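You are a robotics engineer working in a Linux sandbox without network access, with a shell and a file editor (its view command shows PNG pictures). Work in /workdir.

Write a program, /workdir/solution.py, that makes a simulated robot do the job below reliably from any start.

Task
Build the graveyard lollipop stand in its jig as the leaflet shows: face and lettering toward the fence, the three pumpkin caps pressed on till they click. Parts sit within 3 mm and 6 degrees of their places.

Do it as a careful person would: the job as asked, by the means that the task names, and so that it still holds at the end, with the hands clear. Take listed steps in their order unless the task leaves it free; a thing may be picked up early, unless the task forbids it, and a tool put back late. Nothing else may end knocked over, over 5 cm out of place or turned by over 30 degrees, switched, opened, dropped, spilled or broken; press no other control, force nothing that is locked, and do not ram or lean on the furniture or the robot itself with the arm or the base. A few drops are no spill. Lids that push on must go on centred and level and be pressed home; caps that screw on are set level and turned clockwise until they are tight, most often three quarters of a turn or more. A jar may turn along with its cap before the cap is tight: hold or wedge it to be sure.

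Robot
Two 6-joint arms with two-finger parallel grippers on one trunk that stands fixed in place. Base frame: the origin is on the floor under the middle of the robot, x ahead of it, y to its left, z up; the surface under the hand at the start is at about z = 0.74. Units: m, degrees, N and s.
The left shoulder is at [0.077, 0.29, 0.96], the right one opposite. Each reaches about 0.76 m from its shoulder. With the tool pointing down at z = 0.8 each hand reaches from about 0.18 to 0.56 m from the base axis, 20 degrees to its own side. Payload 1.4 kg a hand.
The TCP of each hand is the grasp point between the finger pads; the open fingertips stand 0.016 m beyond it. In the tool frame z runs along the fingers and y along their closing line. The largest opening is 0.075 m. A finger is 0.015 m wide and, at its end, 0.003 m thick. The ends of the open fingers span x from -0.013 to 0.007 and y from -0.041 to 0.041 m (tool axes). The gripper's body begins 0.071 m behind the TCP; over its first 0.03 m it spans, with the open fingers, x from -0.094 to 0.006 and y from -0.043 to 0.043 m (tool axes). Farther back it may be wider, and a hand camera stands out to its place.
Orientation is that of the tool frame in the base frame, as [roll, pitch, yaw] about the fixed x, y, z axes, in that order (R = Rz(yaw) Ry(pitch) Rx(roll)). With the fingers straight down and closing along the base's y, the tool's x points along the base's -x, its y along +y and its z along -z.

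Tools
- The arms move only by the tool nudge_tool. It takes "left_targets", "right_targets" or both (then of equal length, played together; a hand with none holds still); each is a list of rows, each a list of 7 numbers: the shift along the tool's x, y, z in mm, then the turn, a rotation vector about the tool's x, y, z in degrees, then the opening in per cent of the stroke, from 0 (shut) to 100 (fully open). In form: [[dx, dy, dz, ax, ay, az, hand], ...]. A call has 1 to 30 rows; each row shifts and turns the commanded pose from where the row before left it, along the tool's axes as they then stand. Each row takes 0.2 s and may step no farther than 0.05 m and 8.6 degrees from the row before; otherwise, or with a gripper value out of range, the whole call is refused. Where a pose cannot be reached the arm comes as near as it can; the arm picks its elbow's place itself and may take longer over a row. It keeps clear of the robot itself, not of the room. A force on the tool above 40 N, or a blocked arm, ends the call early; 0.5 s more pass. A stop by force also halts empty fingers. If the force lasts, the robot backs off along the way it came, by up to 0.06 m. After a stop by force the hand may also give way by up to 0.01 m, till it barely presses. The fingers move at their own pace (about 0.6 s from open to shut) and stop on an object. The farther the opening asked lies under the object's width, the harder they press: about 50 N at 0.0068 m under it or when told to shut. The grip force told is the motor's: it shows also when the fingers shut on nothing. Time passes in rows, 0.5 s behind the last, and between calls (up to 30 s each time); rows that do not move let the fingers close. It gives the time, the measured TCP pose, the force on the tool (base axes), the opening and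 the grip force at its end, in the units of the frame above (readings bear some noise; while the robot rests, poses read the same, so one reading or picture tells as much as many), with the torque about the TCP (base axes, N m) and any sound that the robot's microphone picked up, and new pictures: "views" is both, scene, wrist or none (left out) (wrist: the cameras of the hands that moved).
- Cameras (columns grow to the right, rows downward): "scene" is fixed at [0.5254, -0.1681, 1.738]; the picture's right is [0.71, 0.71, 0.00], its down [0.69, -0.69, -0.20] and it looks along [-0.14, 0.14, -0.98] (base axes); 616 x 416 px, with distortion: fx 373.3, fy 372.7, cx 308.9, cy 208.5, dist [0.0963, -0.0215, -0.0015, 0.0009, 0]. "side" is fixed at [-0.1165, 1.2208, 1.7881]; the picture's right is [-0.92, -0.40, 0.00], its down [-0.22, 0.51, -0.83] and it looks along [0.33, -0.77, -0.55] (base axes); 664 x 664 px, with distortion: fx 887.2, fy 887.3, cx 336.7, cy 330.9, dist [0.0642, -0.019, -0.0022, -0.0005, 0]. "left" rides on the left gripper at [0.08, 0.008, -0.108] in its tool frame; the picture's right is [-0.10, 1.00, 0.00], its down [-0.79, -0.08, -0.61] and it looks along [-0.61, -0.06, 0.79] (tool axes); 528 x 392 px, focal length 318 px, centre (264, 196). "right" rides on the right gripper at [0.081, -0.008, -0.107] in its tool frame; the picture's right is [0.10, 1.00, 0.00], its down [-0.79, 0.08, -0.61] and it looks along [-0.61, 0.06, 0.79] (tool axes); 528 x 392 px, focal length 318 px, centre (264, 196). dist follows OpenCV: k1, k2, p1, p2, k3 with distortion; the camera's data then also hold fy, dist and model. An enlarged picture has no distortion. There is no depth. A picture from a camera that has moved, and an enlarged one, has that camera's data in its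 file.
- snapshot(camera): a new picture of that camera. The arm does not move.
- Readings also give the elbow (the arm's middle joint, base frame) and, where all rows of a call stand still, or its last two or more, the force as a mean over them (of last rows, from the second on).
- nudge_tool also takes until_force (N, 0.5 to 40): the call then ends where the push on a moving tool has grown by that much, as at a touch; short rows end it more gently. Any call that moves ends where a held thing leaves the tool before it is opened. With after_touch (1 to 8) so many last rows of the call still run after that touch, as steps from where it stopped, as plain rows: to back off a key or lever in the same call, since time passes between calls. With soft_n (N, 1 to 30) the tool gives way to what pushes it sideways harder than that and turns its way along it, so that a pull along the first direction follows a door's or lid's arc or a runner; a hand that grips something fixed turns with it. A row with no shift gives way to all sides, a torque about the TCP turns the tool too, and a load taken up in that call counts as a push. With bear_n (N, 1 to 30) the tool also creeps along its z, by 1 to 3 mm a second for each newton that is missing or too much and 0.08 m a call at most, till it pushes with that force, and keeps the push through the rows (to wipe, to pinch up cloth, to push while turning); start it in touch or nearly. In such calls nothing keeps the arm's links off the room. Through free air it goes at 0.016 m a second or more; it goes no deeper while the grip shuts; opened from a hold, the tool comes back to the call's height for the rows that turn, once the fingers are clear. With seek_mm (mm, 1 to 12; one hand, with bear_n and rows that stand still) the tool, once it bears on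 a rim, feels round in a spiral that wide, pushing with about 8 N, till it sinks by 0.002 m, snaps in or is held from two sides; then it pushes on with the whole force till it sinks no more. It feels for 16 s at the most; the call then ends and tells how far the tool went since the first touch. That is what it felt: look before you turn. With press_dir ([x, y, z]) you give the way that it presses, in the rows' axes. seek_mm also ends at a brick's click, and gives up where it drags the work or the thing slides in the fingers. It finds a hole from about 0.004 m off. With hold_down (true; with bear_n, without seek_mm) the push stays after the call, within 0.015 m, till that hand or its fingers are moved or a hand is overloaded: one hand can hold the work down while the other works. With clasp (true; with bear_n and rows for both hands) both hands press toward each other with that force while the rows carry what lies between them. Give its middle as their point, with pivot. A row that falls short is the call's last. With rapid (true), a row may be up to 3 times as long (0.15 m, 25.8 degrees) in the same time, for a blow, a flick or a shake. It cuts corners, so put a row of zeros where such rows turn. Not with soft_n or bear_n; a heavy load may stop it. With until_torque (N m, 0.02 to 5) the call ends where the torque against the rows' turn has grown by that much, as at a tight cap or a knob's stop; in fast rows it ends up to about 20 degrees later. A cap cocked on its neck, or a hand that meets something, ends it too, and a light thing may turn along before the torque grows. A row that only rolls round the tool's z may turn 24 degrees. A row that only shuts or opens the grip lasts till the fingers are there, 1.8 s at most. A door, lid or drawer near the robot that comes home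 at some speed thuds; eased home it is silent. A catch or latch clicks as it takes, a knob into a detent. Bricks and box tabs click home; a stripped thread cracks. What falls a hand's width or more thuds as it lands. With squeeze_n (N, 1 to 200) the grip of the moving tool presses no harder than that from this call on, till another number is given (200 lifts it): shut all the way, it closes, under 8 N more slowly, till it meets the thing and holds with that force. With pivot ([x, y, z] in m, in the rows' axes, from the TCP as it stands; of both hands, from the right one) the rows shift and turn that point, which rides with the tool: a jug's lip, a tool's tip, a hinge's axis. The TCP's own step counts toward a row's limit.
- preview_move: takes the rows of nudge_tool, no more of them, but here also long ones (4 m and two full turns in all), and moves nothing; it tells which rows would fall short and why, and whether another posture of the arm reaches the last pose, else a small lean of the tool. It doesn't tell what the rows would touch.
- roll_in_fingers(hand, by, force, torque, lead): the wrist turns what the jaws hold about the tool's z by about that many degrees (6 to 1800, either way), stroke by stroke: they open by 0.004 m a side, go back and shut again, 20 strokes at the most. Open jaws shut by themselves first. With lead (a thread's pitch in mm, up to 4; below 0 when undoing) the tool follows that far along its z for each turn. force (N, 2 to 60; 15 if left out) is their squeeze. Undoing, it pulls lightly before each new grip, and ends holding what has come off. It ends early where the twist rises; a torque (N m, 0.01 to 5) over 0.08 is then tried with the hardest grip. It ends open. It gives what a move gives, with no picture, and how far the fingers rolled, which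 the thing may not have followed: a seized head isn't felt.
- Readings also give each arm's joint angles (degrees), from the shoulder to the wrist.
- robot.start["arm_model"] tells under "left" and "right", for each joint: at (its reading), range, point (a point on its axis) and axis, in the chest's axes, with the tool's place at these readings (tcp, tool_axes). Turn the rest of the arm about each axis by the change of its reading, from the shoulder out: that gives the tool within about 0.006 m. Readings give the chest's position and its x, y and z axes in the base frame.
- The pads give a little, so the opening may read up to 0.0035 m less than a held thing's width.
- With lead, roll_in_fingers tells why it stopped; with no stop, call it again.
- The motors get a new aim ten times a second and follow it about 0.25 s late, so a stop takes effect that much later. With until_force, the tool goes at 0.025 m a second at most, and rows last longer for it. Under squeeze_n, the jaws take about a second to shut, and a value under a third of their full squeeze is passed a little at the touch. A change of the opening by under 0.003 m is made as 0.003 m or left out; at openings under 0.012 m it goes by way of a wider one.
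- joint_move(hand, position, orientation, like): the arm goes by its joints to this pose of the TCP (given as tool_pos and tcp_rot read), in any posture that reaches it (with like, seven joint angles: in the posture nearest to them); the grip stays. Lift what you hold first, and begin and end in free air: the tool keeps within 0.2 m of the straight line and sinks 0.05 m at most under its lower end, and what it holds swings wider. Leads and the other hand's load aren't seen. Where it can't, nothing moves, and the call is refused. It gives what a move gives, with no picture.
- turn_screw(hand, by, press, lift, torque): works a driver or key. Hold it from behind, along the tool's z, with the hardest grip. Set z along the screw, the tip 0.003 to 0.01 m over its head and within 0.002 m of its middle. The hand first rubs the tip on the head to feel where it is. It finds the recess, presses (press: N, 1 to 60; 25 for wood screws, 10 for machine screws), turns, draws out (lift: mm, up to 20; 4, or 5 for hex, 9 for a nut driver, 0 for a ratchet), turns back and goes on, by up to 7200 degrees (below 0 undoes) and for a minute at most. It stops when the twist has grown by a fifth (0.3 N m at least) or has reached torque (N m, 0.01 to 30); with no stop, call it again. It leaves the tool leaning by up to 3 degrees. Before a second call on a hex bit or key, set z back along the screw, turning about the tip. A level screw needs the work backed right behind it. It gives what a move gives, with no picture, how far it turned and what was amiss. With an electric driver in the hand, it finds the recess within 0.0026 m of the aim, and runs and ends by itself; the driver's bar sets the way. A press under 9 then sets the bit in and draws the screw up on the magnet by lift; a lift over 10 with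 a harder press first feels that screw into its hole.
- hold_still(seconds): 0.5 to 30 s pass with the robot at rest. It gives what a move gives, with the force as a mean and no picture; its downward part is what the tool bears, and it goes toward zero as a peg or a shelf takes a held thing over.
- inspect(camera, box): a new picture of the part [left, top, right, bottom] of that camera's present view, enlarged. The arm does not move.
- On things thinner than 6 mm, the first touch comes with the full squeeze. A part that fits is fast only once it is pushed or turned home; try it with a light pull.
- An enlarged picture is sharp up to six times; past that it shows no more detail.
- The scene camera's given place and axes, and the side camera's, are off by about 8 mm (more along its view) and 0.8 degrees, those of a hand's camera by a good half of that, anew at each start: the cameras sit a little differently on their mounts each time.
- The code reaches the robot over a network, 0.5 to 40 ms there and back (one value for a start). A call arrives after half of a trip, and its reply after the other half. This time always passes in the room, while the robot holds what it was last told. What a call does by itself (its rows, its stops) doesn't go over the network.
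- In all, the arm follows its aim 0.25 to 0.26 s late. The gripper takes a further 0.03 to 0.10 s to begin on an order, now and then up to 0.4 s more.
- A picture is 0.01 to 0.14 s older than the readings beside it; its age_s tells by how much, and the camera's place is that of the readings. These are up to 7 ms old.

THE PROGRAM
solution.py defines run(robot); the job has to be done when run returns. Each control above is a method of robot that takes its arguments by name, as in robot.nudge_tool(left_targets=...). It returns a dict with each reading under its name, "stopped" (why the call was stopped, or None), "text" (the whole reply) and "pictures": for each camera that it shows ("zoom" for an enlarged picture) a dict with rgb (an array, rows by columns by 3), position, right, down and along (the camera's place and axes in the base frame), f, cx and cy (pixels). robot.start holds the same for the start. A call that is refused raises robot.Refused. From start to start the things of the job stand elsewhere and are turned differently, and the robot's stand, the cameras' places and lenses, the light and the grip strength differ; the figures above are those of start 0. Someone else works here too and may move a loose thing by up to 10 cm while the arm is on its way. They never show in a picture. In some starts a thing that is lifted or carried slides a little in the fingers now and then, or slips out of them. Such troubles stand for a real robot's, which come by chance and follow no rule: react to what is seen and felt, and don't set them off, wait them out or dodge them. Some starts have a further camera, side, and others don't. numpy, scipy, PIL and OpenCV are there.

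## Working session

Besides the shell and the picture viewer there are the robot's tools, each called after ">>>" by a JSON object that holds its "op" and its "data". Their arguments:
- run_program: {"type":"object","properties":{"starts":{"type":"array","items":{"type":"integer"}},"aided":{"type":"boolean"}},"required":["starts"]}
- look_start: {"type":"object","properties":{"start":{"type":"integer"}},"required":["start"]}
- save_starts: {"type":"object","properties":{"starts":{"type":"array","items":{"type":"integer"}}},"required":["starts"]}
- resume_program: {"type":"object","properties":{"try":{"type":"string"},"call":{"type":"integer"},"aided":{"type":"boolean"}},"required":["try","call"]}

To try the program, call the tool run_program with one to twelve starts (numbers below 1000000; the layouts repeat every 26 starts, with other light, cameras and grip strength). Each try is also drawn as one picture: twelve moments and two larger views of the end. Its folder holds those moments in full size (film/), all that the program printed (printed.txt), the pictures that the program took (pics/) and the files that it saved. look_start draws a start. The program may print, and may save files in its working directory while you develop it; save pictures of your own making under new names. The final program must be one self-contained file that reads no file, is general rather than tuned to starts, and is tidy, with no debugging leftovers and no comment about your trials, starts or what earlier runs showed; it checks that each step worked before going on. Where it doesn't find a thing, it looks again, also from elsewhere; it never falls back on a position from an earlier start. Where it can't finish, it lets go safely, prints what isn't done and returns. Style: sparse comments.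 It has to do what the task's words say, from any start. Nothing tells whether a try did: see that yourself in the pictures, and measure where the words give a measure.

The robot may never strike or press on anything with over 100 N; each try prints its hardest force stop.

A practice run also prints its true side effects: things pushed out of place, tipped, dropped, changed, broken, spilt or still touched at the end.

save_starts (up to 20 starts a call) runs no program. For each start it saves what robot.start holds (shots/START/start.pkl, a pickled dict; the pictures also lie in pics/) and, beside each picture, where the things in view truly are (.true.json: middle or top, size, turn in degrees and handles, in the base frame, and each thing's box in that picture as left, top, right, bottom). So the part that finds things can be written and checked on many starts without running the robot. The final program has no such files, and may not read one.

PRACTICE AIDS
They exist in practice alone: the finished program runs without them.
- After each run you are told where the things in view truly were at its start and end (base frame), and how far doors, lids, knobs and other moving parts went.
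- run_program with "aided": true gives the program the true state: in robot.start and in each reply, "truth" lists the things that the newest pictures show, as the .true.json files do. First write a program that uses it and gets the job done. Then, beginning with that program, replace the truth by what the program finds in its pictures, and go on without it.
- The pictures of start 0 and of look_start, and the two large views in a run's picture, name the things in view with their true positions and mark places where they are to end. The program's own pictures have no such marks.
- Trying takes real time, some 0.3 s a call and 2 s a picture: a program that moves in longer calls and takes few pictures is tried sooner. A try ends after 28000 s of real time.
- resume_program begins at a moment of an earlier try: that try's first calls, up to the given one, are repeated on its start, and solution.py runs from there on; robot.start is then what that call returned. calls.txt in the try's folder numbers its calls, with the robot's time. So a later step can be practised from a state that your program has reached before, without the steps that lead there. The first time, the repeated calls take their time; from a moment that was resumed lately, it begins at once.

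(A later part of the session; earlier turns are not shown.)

```bash
cd /workdir && cat src/10_geom.py src/20_shapes.py
```

```text
"""Builds the graveyard lollipop stand.

The base in its jig serves to calibrate the arms and cameras. Each part is
found by fitting its shape to picture edges, picked with a planned grip (passed
between the hands where it has to be turned over), lined up over its place with
both hand cameras, and pushed home.
"""
import contextlib
import functools
import itertools

import cv2
import numpy as np
from scipy.sparse.csgraph import dijkstra
from scipy.spatial import ConvexHull, cKDTree
from scipy.spatial.transform import Rotation

MM, DEG = 1e-3, np.pi / 180
UP = np.array([0.0, 0.0, 1.0])
TABLE_Z = 0.740
BASE_Z = 0.768
RNG = np.random.default_rng(0)
norm = np.linalg.norm


class Trouble(Exception):
    """A step did not work out."""


MISHAPS = Trouble, ValueError, IndexError, cv2.error


# ---------------------------------------------------------------- geometry

def frame(R=None, p=(0, 0, 0)):
    R = np.eye(3) if R is None else np.asarray(R)
    p = np.asarray(p, float)
    M = np.zeros(np.broadcast_shapes(R.shape[:-2], p.shape[:-1]) + (4, 4))
    M[..., :3, :3], M[..., :3, 3], M[..., 3, 3] = R, p, 1
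    return M


def shift(x=0.0, y=0.0, z=0.0):
    return frame(None, np.stack(np.broadcast_arrays(x, y, z), -1))


def spin(axis, degrees):
    a = np.asarray(degrees, float) * DEG
    i, j = (axis + 1) % 3, (axis + 2) % 3
    M = np.zeros(a.shape + (4, 4))
    M[..., axis, axis] = M[..., 3, 3] = 1
    M[..., i, i] = M[..., j, j] = np.cos(a)
    M[..., j, i] = np.sin(a)
    M[..., i, j] = -np.sin(a)
    return M


def rx(degrees):
    return spin(0, degrees)


def ry(degrees):
    return spin(1, degrees)


def rz(degrees):
    return spin(2, degrees)


def inv(M):
    R = np.swapaxes(M[..., :3, :3], -1, -2)
    return frame(R, -(R @ M[..., :3, 3:])[..., 0])


def apply(M, X):
    X = np.asarray(X, float)
    if X.ndim == 1:
        return M[..., :3, :3] @ X + M[..., :3, 3]
    return X @ np.swapaxes(M[..., :3, :3], -1, -2) + M[..., None, :3, 3]


def unit(v):
    return v / np.maximum(norm(v, axis=-1, keepdims=True), 1e-12)


def motion(x):
    """Rigid motion for a shift and a rotation vector."""
    return frame(Rotation.from_rotvec(x[..., 3:]).as_matrix(), x[..., :3])


def twist(M):
    return np.concatenate([M[..., :3, 3], Rotation.from_matrix(M[..., :3, :3]).as_rotvec()], -1)


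def angle(u, v):
    return np.arccos(np.clip((unit(u) * unit(v)).sum(-1), -1, 1)) / DEG


def heading(M):
    return np.arctan2(M[1, 0], M[0, 0]) / DEG


def swing(u, v):
    """The smallest rotation that takes direction u to v."""
    return motion(np.r_[0, 0, 0, unit(np.cross(u, v)) * angle(u, v) * DEG])


def between(A, B, n):
    """n poses on the straight way from A to B, the last being B."""
    return A @ motion(np.arange(1, n + 1)[:, None] / n * twist(inv(A) @ B))


def adjoint(M):
    R = M[:3, :3]
    return np.block([[R, np.cross(M[:3, 3], R.T).T], [np.zeros((3, 3)), R]])


def grid(*axes):
    return [a.ravel() for a in np.meshgrid(*axes, indexing='ij')]


def box_points(low, high):
    return np.array(list(itertools.product(*zip(low, high))))


class Guess:
    """An uncertain pose: about @ motion(root @ z) @ inv(about) @ pose, z being unit noise."""

    def __init__(self, pose, mm=0.0, degrees=0.0, about=None):
        self.pose = pose
        self.about = frame(None, pose[:3, 3]) if about is None else about
        self.root = np.diag(np.r_[np.broadcast_to(mm, 3) * MM, np.broadcast_to(degrees, 3) * DEG])

    def at(self, z):
        return self.about @ motion(z @ self.root.T) @ inv(self.about) @ self.pose

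    def gain(self):
        return adjoint(self.about) @ self.root

    def narrowed(self, z, cov):
        new = Guess(self.at(z), about=self.about)
        new.root = self.root @ np.linalg.cholesky(cov + 1e-12 * np.eye(6))
        return new

    def spread(self, point):
        """Largest standard deviation of a point that rides on the pose."""
        A = self.gain()
        return norm(A[:3] + np.cross(A[3:].T, point).T, 2)


# -------------------------------------------------------------- kinematics

SIDE = {'left': -1, 'right': 1}
Q_LOW = np.array([-148.0, -88, 2, -88, 2, -118])
Q_HIGH = np.array([173.0, 118, 175, 88, 178, 118])
SHOULDER, UPPER, FORE, CRANK, WRIST, REACH, ASIDE = 0.02, 0.264, 0.245, 0.06, 0.074, 0.1665, 0.044
STRAIGHT = np.arctan2(CRANK, FORE) / DEG
LENS = {'left': shift(0.0797, 0.008, -0.1073) @ rz(95.7) @ rx(-37.86),
        'right': shift(0.0795, -0.0077, -0.1076) @ rz(84.5) @ rx(-37.86)}


def mount(hand):
    return np.array([0.06, -0.3 * SIDE[hand], 0.96])


def links(hand, q, stand=np.eye(4)):
    """Frames of upper arm, forearm, wrist and tool."""
    s = SIDE[hand]
    q = np.moveaxis(np.asarray(q, float), -1, 0)
    upper = stand @ frame(None, mount(hand)) @ rz(s * q[0]) @ shift(SHOULDER) @ ry(q[1])
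    fore = upper @ shift(z=UPPER) @ ry(q[2])
    wrist = fore @ shift(-CRANK, 0, FORE) @ ry(q[3])
    tool = wrist @ shift(z=WRIST) @ rx(s * (q[4] - 90)) @ rz(s * q[5]) @ shift(ASIDE, 0, REACH)
    return upper, fore, wrist, tool


def forward(hand, q, stand=np.eye(4)):
    return links(hand, q, stand)[3]


def inverse(hand, M):
    """Joint angles for tool poses; NaN where the arm is too short."""
    s = SIDE[hand]
    w = apply(M, [-ASIDE, 0, -REACH]) - mount(hand)
    turn = np.arctan2(w[..., 1], w[..., 0]) / DEG
    R = rz(-turn) @ M
    lean = np.arcsin(np.clip(-R[..., 1, 2], -1, 1)) / DEG
    pitch = np.arctan2(R[..., 0, 2], R[..., 2, 2]) / DEG % 360
    R = rx(-lean) @ ry(-pitch) @ R
    roll = np.arctan2(R[..., 1, 0], R[..., 0, 0]) / DEG
    u = np.hypot(w[..., 0], w[..., 1]) - SHOULDER - WRIST * np.sin(pitch * DEG)
    v = w[..., 2] - WRIST * np.cos(pitch * DEG)
    fore = np.hypot(FORE, CRANK)
    k = (u * u + v * v - UPPER ** 2 - fore ** 2) / (2 * UPPER * fore)
    bend = np.arccos(np.where(np.abs(k) <= 1, k, np.nan))
    lift = (np.arctan2(u, v) - np.arctan2(fore * np.sin(bend), UPPER + fore * np.cos(bend))) / DEG
    elbow = bend / DEG + STRAIGHT
    return np.stack([s * turn, lift, elbow, pitch - lift - elbow, 90 + s * lean, s * roll], -1)


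def wrist_radius(q):
    """How far the wrist stands before the first joint's axis."""
    leans = np.cumsum(q[..., 1:4], -1) - (0, STRAIGHT, 0)
    return SHOULDER + np.sin(leans * DEG) @ (UPPER, np.hypot(FORE, CRANK), WRIST)


def jacobian(hand, q):
    """Shift and turn of the tool, in base axes, per radian of each joint."""
    tool = forward(hand, q)
    moved = twist(inv(tool) @ forward(hand, q + 0.01 * np.eye(6))) / (0.01 * DEG)
    return np.c_[moved[:, :3] @ tool[:3, :3].T, moved[:, 3:] @ tool[:3, :3].T].T


def gravity(q):
    """Rough load on each joint, N m."""
    wrist = 1.5 * np.sin(q[..., 1:4].sum(-1) * DEG)
    elbow = wrist + 5.1 * np.sin((q[..., 1] + q[..., 2] - STRAIGHT) * DEG)
    shoulder = elbow + 8.5 * np.sin(q[..., 1] * DEG)
    zero = np.zeros_like(wrist)
    return np.stack([zero, shoulder, elbow, wrist, zero, zero], -1)


def tool_pose(yaw, tilt, roll=0.0):
    """Fingers down, then leant by tilt toward the heading yaw."""
    return rz(yaw) @ ry(180 - np.asarray(tilt, float)) @ rz(roll)


# ------------------------------------------------------------------ shapes

def outside(X, low, high):
    beyond = np.maximum(np.maximum(low - X, X - high), 0)
    return np.sqrt(np.einsum('...i,...i', beyond, beyond))


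class Shape:
    """Convex pieces (material, corners in mm) and outlines of dark marks on their faces."""

    def __init__(self, pieces, marks=(), floor=-np.inf):
        self.materials = np.array([material for material, _ in pieces])
        self.corners = [np.asarray(corners, float) * MM for _, corners in pieces]
        planes, edges, self.starts = [], [], []
        for k, corners in enumerate(self.corners):
            hull = ConvexHull(corners)
            self.starts.append(len(planes))
            planes += list(np.unique(hull.equations.round(7), axis=0))
            for i, around in enumerate(hull.neighbors):
                for corner, j in enumerate(around):
                    n1, n2 = hull.equations[[i, j], :3]
                    if i < j and n1 @ n2 < 0.9999:
                        a, b = corners[np.delete(hull.simplices[i], corner)]
                        edges.append(np.r_[a, b, n1, n2, k])
        self.planes = np.array(planes)
        self.edges = np.array([e for e in edges if min(e[2], e[5]) > floor * MM])
        self.marks = np.array([np.r_[a * MM, b * MM, face] for loop, face in marks
                               for a, b in zip(loop, np.roll(loop, -1, 0))]).reshape(-1, 9)
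        self.boxes = [np.array([bound(corners, 0) for corners in self.corners]) for bound in (np.min, np.max)]
        every = np.vstack(self.corners)
        self.low, self.high = every.min(0), every.max(0)
        self.middle = (self.low + self.high) / 2
        self.radius = norm(every - self.middle, axis=1).max()

    def cast(self, origin, rays):
        """Depth (in ray lengths, inf for a miss), piece and surface normal of the first hits."""
        along = rays @ self.planes[:, :3].T
        t = -(self.planes[:, :3] @ origin + self.planes[:, 3]) / np.where(along == 0, 1e-12, along)
        entering = np.where(along < 0, t, -np.inf)
        enter = np.maximum.reduceat(entering, self.starts, axis=1)
        leave = np.minimum.reduceat(np.where(along >= 0, t, np.inf), self.starts, axis=1)
        enter = np.where((enter < leave) & (enter > 0), enter, np.inf)
        depth = enter.min(1)
        return depth, enter.argmin(1), self.planes[(entering == depth[:, None]).argmax(1), :3]

    def distance(self, X):
        """Lower bound on the distance of points from the shape; below zero inside."""
        by_planes = np.maximum.reduceat(X @ self.planes[:, :3].T + self.planes[:, 3], self.starts, axis=1)
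        by_boxes = outside(X[:, None], *self.boxes)
        return np.where(by_boxes > 0, np.maximum(by_planes, by_boxes), by_planes).min(1)

    def skin(self):
        """Points along the edges, about 5 mm apart."""
        X = np.vstack([np.linspace(e[:3], e[3:6], 2 + int(norm(e[3:6] - e[:3]) / 0.004)) for e in self.edges])
        return X[np.unique(np.round(X / 0.005), axis=0, return_index=True)[1]]


def block(x, y, z):
    return list(itertools.product(x, y, z))


def plate(outline):
    return [(x, y, z) for x in (-4.5, 4.5) for y, z in outline]


def both_sides(outline):
    return [plate(outline), plate([(-y, z) for y, z in outline])]


def mirrored(outline):
    return plate(list(outline) + [(-y, z) for y, z in outline])


def arch(radius, z, n):
    return [(radius * np.cos(a), z + radius * np.sin(a)) for a in np.linspace(0, np.pi, n + 1)]


def lathe(profile, n=24):
    a = np.arange(n) * 2 * np.pi / n
    grow = 1 + (np.pi / n) ** 2 / 3
    return [(grow * r * np.cos(t), grow * r * np.sin(t), z) for r, z in profile for t in a]


def ring(x, y, z, radius, n=20):
    return np.array(lathe([(radius, z)], n)) + (x, y, 0), UP


def slot(x, y):
    return np.array([(x + a * 4.9, y + b * 12.4, 0) for a, b in ((1, 1), (-1, 1), (-1, -1), (1, -1))]), UP


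def eye(y, z, wide, high):
    a = np.arange(14) * 2 * np.pi / 14
    return np.stack([np.full(14, -4.5), y - wide * np.cos(a), z + high * np.sin(a)], 1), np.array([-1.0, 0, 0])


def made_of(material, pieces):
    return [(material, corners) for corners in pieces]


# Places on the base: x away from the fence, y to the left, mm from its middle.
SLOTS = {'pegged': (20, -90), 'ghost': (50, -18), 'round': (-2, 98), 'cross': (-2, 40), 'pointed': (-2, -18)}
STICK_HOLES = {'yellow': (50, 112), 'purple': (50, 74), 'red': (50, 36)}
POST_HOLES = [(-52, -105), (-52, 0), (-52, 105)]

TAB = [('wood', block((-4.5, 4.5), (-12, 12), (-13.8, 0)) + block((-3.4, 3.4), (-10.9, 10.9), (-15,)))]
BRANCHES = (both_sides([(12.9, 48), (29.7, 60), (26.3, 67.5), (12.5, 63.2)])
            + both_sides([(29.7, 60), (41.7, 83), (35.5, 84.7), (26.3, 67.5)])
            + both_sides([(12.4, 83.7), (23.5, 96), (18.5, 102.5), (11.4, 98.2)])
            + both_sides([(23.5, 96), (29.5, 119), (23.2, 121), (18.5, 102.5)]))


def lollipop(colour):
    ball = [(3.2, 75.3), (10.1, 79.5), (12.8, 85.7), (12.8, 93), (9.9, 100), (2.5, 103)]
    return Shape([('stick', lathe([(2, 0), (2, 67)], 16)), (colour, lathe([(5.7, 66.8), (2.6, 75.3)], 16)),
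                  (colour, lathe(ball, 16))])


SHAPES = {
    'base': Shape([('green', block((-70, 70), (-130, 130), (-26, 0)))],
                  [slot(*p) for p in SLOTS.values()] + [ring(*p, 0, 2.4, 12) for p in STICK_HOLES.values()]
                  + [ring(*p, 0, 5.2) for p in POST_HOLES], floor=-1),
    'pegged': Shape(TAB + made_of('bark', [mirrored([(16.5, 0), (13.8, 12)]), mirrored([(13.8, 12), (12.8, 60)])]
                                  + both_sides([(5, 60), (12.8, 60), (12.5, 84), (11, 128), (6.5, 128), (5, 125)]) + BRANCHES)),
    'forked': Shape(made_of('bark', both_sides([(6.5, 0), (16.5, 0), (13.8, 12), (5, 12), (5, 3)])
                            + both_sides([(13.8, 12), (12.8, 62), (5, 62), (5, 12)])
                            + [mirrored([(12.8, 62), (12.5, 84), (11.6, 100), (9, 130), (0, 142)])] + BRANCHES)),
    'ghost': Shape(TAB + made_of('white', [mirrored([(23, 0), (20, 30)]),
                                           plate([(20, 30), (-20, 30)] + arch(18, 70, 10))]
                                 + both_sides([(20, 30), (29, 43), (25, 49), (19, 46)])),
                   [eye(-6, 74, 3.2, 4.4), eye(6, 74, 3.2, 4.4), eye(0, 62, 3.4, 5)]),
    'round': Shape(TAB + made_of('stone', [plate([(22, 0), (-22, 0)] + arch(22, 38, 10))])),
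    'cross': Shape(TAB + made_of('stone', [mirrored([(18, 0), (18, 8), (8, 12)]), mirrored([(8, 12), (8, 72)]),
                                           mirrored([(22, 42), (22, 56)])])),
    'pointed': Shape(TAB + made_of('stone', [mirrored([(22, 0), (22, 42), (13, 57), (0, 68)])])),
    'yellow': lollipop('yellow'), 'purple': lollipop('purple'), 'red': lollipop('red'),
    'post': Shape([('wood', lathe([(4.8, -14), (4.8, 0)])), ('black', lathe([(7.5, 0), (7.5, 22)])),
                   ('wood', lathe([(4, 22), (4, 41), (3, 42)]))]),
    'rail': Shape([('black', block((-10, 10), (-122, 122), (0, 9)))], [ring(0, y, 9, 4.8) for _, y in POST_HOLES]),
    'cap': Shape([('orange', lathe([(9, 0), (12, 4.5), (12, 13), (9, 17.5)], 16)),
                  ('green', lathe([(2.5, 17.5), (2.3, 23)], 12))]),
    'rack': Shape([('pine', block((-135.5, 135.5), (-75, 75), (-19.5, 0)))], floor=-1),
    'tray': Shape([('pine', block((-92.5, 92.5), (-75, 75), (-19.5, 0)))],
                  [ring(x, y, 0, r, 12) for x in (-67.5, -2.5, 62.5) for y, r in ((0, 5.2), (-54, 2.4))], floor=-1),
    'blocks': Shape([('pine', block((-20, 20), (y - 6, y + 6), (-11.5, 0))) for y in (-71, 71)]),
    'leaflet': Shape([('paper', block((0, 3), (-208, 208), (0, 304)))]),
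}

# The finger on the tool's +y side, shut.
FINGER = Shape(made_of('black', [
    [(-5, 0, 16), (6, 0, 16), (-4, 3, 16), (6, 3, 16), (-33, 0, -13), (6, 0, -13), (-30, 9.5, -13), (6, 9.5, -13)],
    [(-33, 0, -13), (6, 0, -13), (-30, 9.5, -13), (6, 9.5, -13), (-60, 1, -40), (6, 1, -40), (-60, 19, -40), (6, 19, -40)],
    [(-60, 1, -40), (6, 1, -40), (-60, 19, -40), (6, 19, -40)] + block((-94, 6), (2, 27), (-68, -53))]))
PALM = Shape(made_of('black', [block((-94, 6), (-43, 43), (-87, -63)), block((-94, -16), (-28, 28), (-200, -87)),
                               block((-16, 100), (-18, 18), (-134, -116))]))
```

```bash
cd /workdir && cat src/30_vision.py
```

```text
# ------------------------------------------------------------------ vision

# Per material: log(r/g), log(b/g), their tolerances, and the range of log brightness.
COLOURS = {
    'green': (-0.39, -0.68, 0.14, 0.25, 3.0, 5.3),
    'bark': (0.31, -0.54, 0.14, 0.22, 2.0, 3.9),
    'white': (0.03, -0.33, 0.11, 0.17, 3.8, 6.0),
    'stone': (0.02, -0.30, 0.10, 0.16, 3.2, 4.9),
    'stick': (-0.02, -0.31, 0.10, 0.15, 4.1, 6.0),
    'wood': (0.15, -0.63, 0.11, 0.18, 3.3, 5.3),
    'pine': (0.09, -0.55, 0.09, 0.14, 3.8, 5.4),
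    'paper': (-0.03, -0.30, 0.08, 0.12, 4.1, 6.0),
    'black': (0.05, -0.30, 0.18, 0.20, 0.0, 4.0),
    'orange': (0.61, -1.12, 0.16, 0.30, 3.2, 5.0),
    'yellow': (0.28, -1.70, 0.15, 0.45, 3.2, 5.2),
    'purple': (0.73, 0.35, 0.30, 0.40, 2.6, 4.8),
    'red': (1.30, -0.60, 0.38, 0.32, 2.6, 4.8),
}
BASE_RGB = np.array([62.0, 97.0, 46.0])


def likeness(logs, material):
    red, blue, red_tol, blue_tol, dark, bright = COLOURS[material]
    r, g, b = logs[..., 0], logs[..., 1], logs[..., 2]
    level = (r + g + b) / 3
    off = (np.maximum(dark - level, 0) + np.maximum(level - bright, 0)) / 0.15
    return np.exp(-0.5 * (((r - g - red) / red_tol) ** 2 + ((b - g - blue) / blue_tol) ** 2 + off ** 2))


def sample(image, uv):
    uv = (uv - 0.5).astype(np.float32)
    return cv2.remap(image, uv[..., 0], uv[..., 1], cv2.INTER_LINEAR, borderMode=cv2.BORDER_REPLICATE)


class Eye:
    """A camera at one moment; all its pictures share the pose and the hands that stood in its way."""

    def __init__(self, guess, balance=1.0, blockers=()):
        self.guess, self.balance, self.blockers = guess, balance, list(blockers)

    @property
    def pose(self):
        return self.guess.pose


class View:
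    def __init__(self, picture, eye):
        self.eye, self.f = eye, picture['f']
        self.centre = np.array([picture['cx'], picture['cy']])
        self.size = np.array(picture['rgb'].shape[1::-1])
        self.picture, self.raw = picture, picture['rgb']
        self.rgb = cv2.GaussianBlur((self.raw * eye.balance).astype(np.float32), (0, 0), 0.8)
        self.logs = np.log(self.rgb + 8)
        self.maps = {}

    def pixels(self, local):
        return self.centre + self.f * local[..., :2] / np.maximum(local[..., 2:], 1e-3)

    def project(self, X):
        return self.pixels(apply(inv(self.eye.pose), X))

    def ground(self, uv, z):
        """Where the rays through these pixels meet the level z."""
        ray = np.concatenate([(uv - self.centre) / self.f, np.ones(np.shape(uv)[:-1] + (1,))], -1)
        ray = ray @ self.eye.pose[:3, :3].T
        return self.eye.pose[:3, 3] + ray * (z - self.eye.pose[2, 3]) / ray[..., 2:]

    def shows(self, uv, margin=3):
        return ((uv > margin) & (uv < self.size - margin)).all(-1)

    def colour(self, material, blur=0):
        if (material, blur) not in self.maps:
            self.maps[material, blur] = (cv2.GaussianBlur(self.colour(material), (0, 0), blur) if blur
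                                         else likeness(self.logs, material))
        return self.maps[material, blur]

    def contrast(self, blur):
        """Edge strength in eight directions, widened by blur."""
        if blur not in self.maps:
            if blur:
                width = np.ones((2 * int(blur / 2) + 1,) * 2, np.uint8)
                layers = [cv2.GaussianBlur(cv2.dilate(m, width), (0, 0), 0.7 * blur) for m in self.contrast(0)]
            else:
                smooth = cv2.GaussianBlur(np.log(self.rgb + 20), (0, 0), 1.0)
                gx, gy = (cv2.Sobel(smooth, cv2.CV_32F, i, 1 - i) / 8 for i in (1, 0))
                xx, xy, yy = (gx * gx).sum(2), (gx * gy).sum(2), (gy * gy).sum(2)
                power = xx + yy + 1e-9
                layers = []
                for a in np.arange(8) * np.pi / 8:
                    share = (xx * np.cos(a) ** 2 + xy * np.sin(2 * a) + yy * np.sin(a) ** 2) / power
                    layers.append((share ** 6 * power / (power + 0.06 ** 2)).astype(np.float32))
            self.maps[blur] = np.array(layers)
        return self.maps[blur]


def hidden(origin, X, blockers):
    """Which of the points X lie behind one of the (shape, pose) blockers."""
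    out = np.zeros(len(X), bool)
    length = norm(X - origin, axis=1)
    rays = unit(X - origin)
    for shape, pose in blockers:
        to = apply(pose, shape.middle) - origin
        near = ~out & (norm(np.cross(rays, to), axis=1) < shape.radius) & (norm(to) - shape.radius < length)
        if near.any():
            depth = shape.cast(apply(inv(pose), origin), rays[near] @ pose[:3, :3])[0]
            out[near] = depth < length[near] - 1.5 * MM
    return out


RIM, FOLD, MARK = range(3)


class Outline:
    """Points along the edges that a shape shows in a view, with normals that point outward."""

    def __init__(self, shape, pose, view, blockers=(), count=350, margin=-3):
        local = inv(view.eye.pose) @ pose
        origin = inv(local)[:3, 3]
        E, marks = shape.edges, shape.marks
        front1, front2 = (((origin - E[:, :3]) * E[:, k:k + 3]).sum(1) > 0 for k in (6, 9))
        E = E[(front1 != front2) | (front1 & ((E[:, 6:9] * E[:, 9:12]).sum(1) < 0.5))]
        marks = marks[(unit(origin - marks[:, :3]) * marks[:, 6:]).sum(1) > 0.15]
        a, b = np.vstack([E[:, :3], marks[:, :3]]), np.vstack([E[:, 3:6], marks[:, 3:6]])
        away = np.vstack([E[:, 6:9] + E[:, 9:12], np.cross(marks[:, 3:6] - marks[:, :3], marks[:, 6:])])
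        piece = np.r_[E[:, 12], np.full(len(marks), -1)].astype(int)

        ua, ub = view.pixels(apply(local, a)), view.pixels(apply(local, b))
        length = np.minimum(norm(ub - ua, axis=1), 3000)
        ends = np.cumsum(length)
        spots = np.arange(1.0, ends[-1], 2.0)
        k = np.searchsorted(ends, spots)
        X = b[k] + (a[k] - b[k]) * ((ends[k] - spots) / length[k])[:, None]
        Y = apply(local, X)
        keep = np.flatnonzero(view.shows(view.pixels(Y), -margin) & (Y[:, 2] > 0.03))
        keep = keep[::max(1, len(keep) // (2 * count))]
        k, X, Y = k[keep], X[keep], Y[keep]
        side = unit(np.cross(X - origin, b[k] - a[k]))
        side *= np.where((side * away[k]).sum(1) < 0, -1, 1)[:, None]
        pixel = Y[:, 2:] / view.f

        mark = piece[k] < 0
        inner, inner_piece, inner_normal = shape.cast(origin, X - 0.02 * MM * side - origin)
        outer, outer_piece, outer_normal = shape.cast(origin, X + 0.3 * pixel * side - origin)
        seen = np.isfinite(inner) & ((inner_piece == piece[k]) | (inner > 1 - 0.5 * MM / Y[:, 2]))
        material = shape.materials[np.where(mark, inner_piece, piece[k])]
        rim = ~np.isfinite(outer) | (shape.materials[outer_piece] != material)
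        fold = (inner_normal * outer_normal).sum(1) < 0.6
        keep = np.flatnonzero(seen & (mark | rim | fold))
        keep = keep[~hidden(view.eye.pose[:3, 3], apply(pose, X[keep]), [*blockers, *view.eye.blockers])]
        self.X, self.material = X[keep], material[keep]
        self.kind = np.where(mark, MARK, np.where(rim, RIM, FOLD))[keep]
        self.uv = view.pixels(Y[keep])
        self.normal = unit((side[keep] @ local[:3, :3].T)[:, :2])
        self.view = view

    def __len__(self):
        return len(self.X)

    def score(self, poses, blur):
        """How well the picture agrees with the outline at each pose, summed over its points."""
        view = self.view
        pick = np.arange(0, len(self), max(1, len(self) // 100))
        local = (inv(view.eye.pose) @ poses).astype(np.float32)
        uv = view.pixels(self.X[pick].astype(np.float32) @ local[:, :3, :3].transpose(0, 2, 1) + local[:, None, :3, 3])
        shown = view.shows(uv, 1)
        n = self.normal[pick]
        turn = np.round(np.arctan2(n[:, 1], n[:, 0]) * 8 / np.pi).astype(int) % 8
        ij = np.clip(uv, 0, view.size - 1).astype(int)
        total = view.contrast(blur)[turn, ij[..., 1], ij[..., 0]]
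        inward = -n * np.where(self.kind[pick] == MARK, -1, 1)[:, None] * (1.5 + blur)
        for material in set(self.material[pick]):
            of = self.material[pick] == material
            colour = view.colour(material, 0.6 * blur)
            total[:, of] += 0.7 * sample(colour, uv[:, of] + inward[of])
            total[:, of] -= 0.5 * sample(colour, uv[:, of] - inward[of]) * (self.kind[pick][of] != FOLD)
        return np.average(np.where(shown, total, 0.35), 1, np.where(self.kind[pick] == FOLD, 0.5, 1)) * len(self)

    def match(self, reach):
        """Offset along each normal to the likeliest edge within reach (pixels), and its strength."""
        view, gap = self.view, 8
        steps = np.arange(-2 * np.ceil(reach) - gap, 2 * np.ceil(reach) + gap + 1) / 2
        uv = self.uv[:, None] + steps[:, None] * self.normal[:, None]
        rgb = sample(view.rgb, uv)
        mid, inside, outside = slice(gap, -gap), slice(gap - 5, -gap - 5), slice(gap + 5, 5 - gap)
        rise = rgb[:, gap + 2:2 - gap] - rgb[:, gap - 2:-gap - 2]
        slope = norm(rise, axis=2)
        level = norm(rise / (rgb[:, mid] + 20), axis=2)
        strength = level ** 2 / (level ** 2 + 0.13 ** 2)
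        for material in set(self.material):
            of = self.material == material
            like = likeness(np.log(rgb[of] + 8), material)
            kind = self.kind[of, None]
            dark = np.where(rise[of, :, 1] > 0, 1.0, 0.6 if material == 'black' else 0.0)
            strength[of] *= np.where(kind == MARK, dark * (0.25 + 0.75 * like[:, outside]),
                                     np.where(kind == RIM, (0.4 + 0.6 * like[:, inside]) * (1 - 0.4 * like[:, outside]),
                                              0.6 * (0.3 + 0.7 * np.minimum(like[:, inside], like[:, outside]))))
        peak = np.zeros(slope.shape, bool)
        peak[:, 1:-1] = (slope[:, 1:-1] >= slope[:, :-2]) & (slope[:, 1:-1] > slope[:, 2:])
        strength *= peak & view.shows(uv[:, mid], 2) & (np.abs(steps[mid]) <= reach)
        j = np.clip((strength * np.exp(-(steps[mid] / reach) ** 2)).argmax(1), 1, slope.shape[1] - 2)
        i = np.arange(len(j))
        bend = np.minimum(slope[i, j - 1] - 2 * slope[i, j] + slope[i, j + 1], -1e-6)
        return steps[mid][j] + np.clip(0.25 * (slope[i, j - 1] - slope[i, j + 1]) / bend, -0.5, 0.5), strength[i, j]

    def jacobian(self, pose):
        """Change of each point's place along its normal with a small motion of the shape."""
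        X = apply(pose, self.X)
        eye = self.view.eye.pose
        Y = apply(inv(eye), X)
        g = np.c_[self.normal, -(self.normal * Y[:, :2]).sum(1) / Y[:, 2]] * self.view.f / Y[:, 2:] @ eye[:3, :3].T
        return np.c_[g, np.cross(X, g)]


def search(shape, guess, views, blockers=(), particles=1500):
    """Coarse match by annealed sampling; returns the best z of the guess."""
    outlines = [Outline(shape, guess.pose, view, blockers, 150, 60) for view in views]
    outlines = [o for o in outlines if len(o) > 5]
    if not outlines:
        return np.zeros(6)
    J = np.vstack([o.jacobian(guess.pose) for o in outlines]) @ guess.gain()
    seen = J.T @ J / len(J)
    blurs = [b for b in (12, 6, 3) if b < 0.8 * np.sqrt(np.trace(seen))] + [1.5]
    count = sum(map(len, outlines))
    z = 1.3 * RNG.standard_normal((particles, 6))
    z[0] = 0
    for blur in np.repeat(blurs, 3):
        poses = guess.at(z)
        score = sum(o.score(poses, blur) for o in outlines) / count - 0.004 * (z * z).sum(1)
        best = z[np.argsort(-score)[:particles // 40]]
        jitter = np.linalg.cholesky(np.linalg.inv(seen / (0.5 * blur) ** 2 + 6 * np.eye(6)))
        steps = RNG.standard_normal((20 * len(best), 6)) @ jitter.T * RNG.uniform(0.3, 1.2, (20 * len(best), 1))
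        z = np.vstack([best, np.repeat(best, 20, 0) + steps])
    return z[0]


class Fit:
    """Pose of a shape from picture edges; the poses of the eyes give way as far as they are uncertain."""

    def __init__(self, shape, guess, views, blockers=(), start=None):
        eyes = list(dict.fromkeys(view.eye for view in views))
        z = np.zeros((1 + len(eyes), 6))
        z[0] = search(shape, guess, views, blockers) if start is None else start
        cov = np.eye(z.size)
        self.support, self.points = 0.0, 0
        for reach in (7.0, 6.0, 5.0, 3.5, 2.5, 2.0):
            found = []
            for view in views:
                k = 1 + eyes.index(view.eye)
                pose = view.eye.pose @ inv(view.eye.guess.at(z[k])) @ guess.at(z[0])
                outline = Outline(shape, pose, view, blockers)
                if len(outline):
                    J = outline.jacobian(pose)
                    A = np.zeros((len(J), z.size))
                    A[:, :6], A[:, 6 * k:6 * k + 6] = J @ guess.gain(), -J @ view.eye.guess.gain()
                    found.append((A, *outline.match(reach), outline.kind != FOLD))
            if not found:
                self.support, self.points = 0.0, 0
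                break
            A, offset, strength, firm = map(np.concatenate, zip(*found))
            step = np.zeros(z.size)
            for scale in np.geomspace(reach / 2, max(0.6, reach / 5), 6):
                weight = strength / (1 + ((offset - A @ step) / scale) ** 2) ** 2 / (1 + scale) ** 2
                cov = np.linalg.inv(A.T @ (A * weight[:, None]) + np.eye(z.size))
                step = cov @ (A.T @ (weight * offset) - z.ravel())
            z += step.reshape(z.shape)
            agree = (np.abs(offset - A @ step) < 1.3) * np.minimum(strength / 0.3, 1)
            self.points = int(firm.sum())
            self.support = float(agree[firm].sum() / max(self.points, 1))
        self.z = z[0]
        self.eyes = {eye: eye.guess.at(moved) for eye, moved in zip(eyes, z[1:])}
        self.guess = guess.narrowed(z[0], cov[:6, :6])
        self.pose = self.guess.pose
        self.seen = shape, views, blockers

    def seen_by(self, view):
        """The pose as it appears to the view's eye."""
        return view.eye.pose @ inv(self.eyes[view.eye]) @ self.pose

    def merit(self):
        """The support, weighted by how well edges and colours agree."""
        shape, views, blockers = self.seen
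        outlines = [Outline(shape, self.seen_by(view), view, blockers) for view in views]
        total = sum(o.score(self.seen_by(o.view)[None], 1.5)[0] for o in outlines if len(o))
        return self.support * total / (sum(map(len, outlines)) + 10)


def sight(eye, shape, pose, views, blockers=(), least=0.55):
    """Corrects the eye's pose by a shape of known pose. Returns the fit, or None if it is poor."""
    prior = eye.guess
    stand_in = Guess(pose, about=prior.about)
    stand_in.root = prior.root
    eye.guess = Guess(prior.pose)
    fit = Fit(shape, stand_in, views, blockers)
    if fit.support < least or fit.points < 30:
        eye.guess = prior
        return None
    eye.guess = Guess(pose @ inv(fit.pose) @ prior.pose, about=prior.about)
    eye.guess.root = fit.guess.root
    return fit
```

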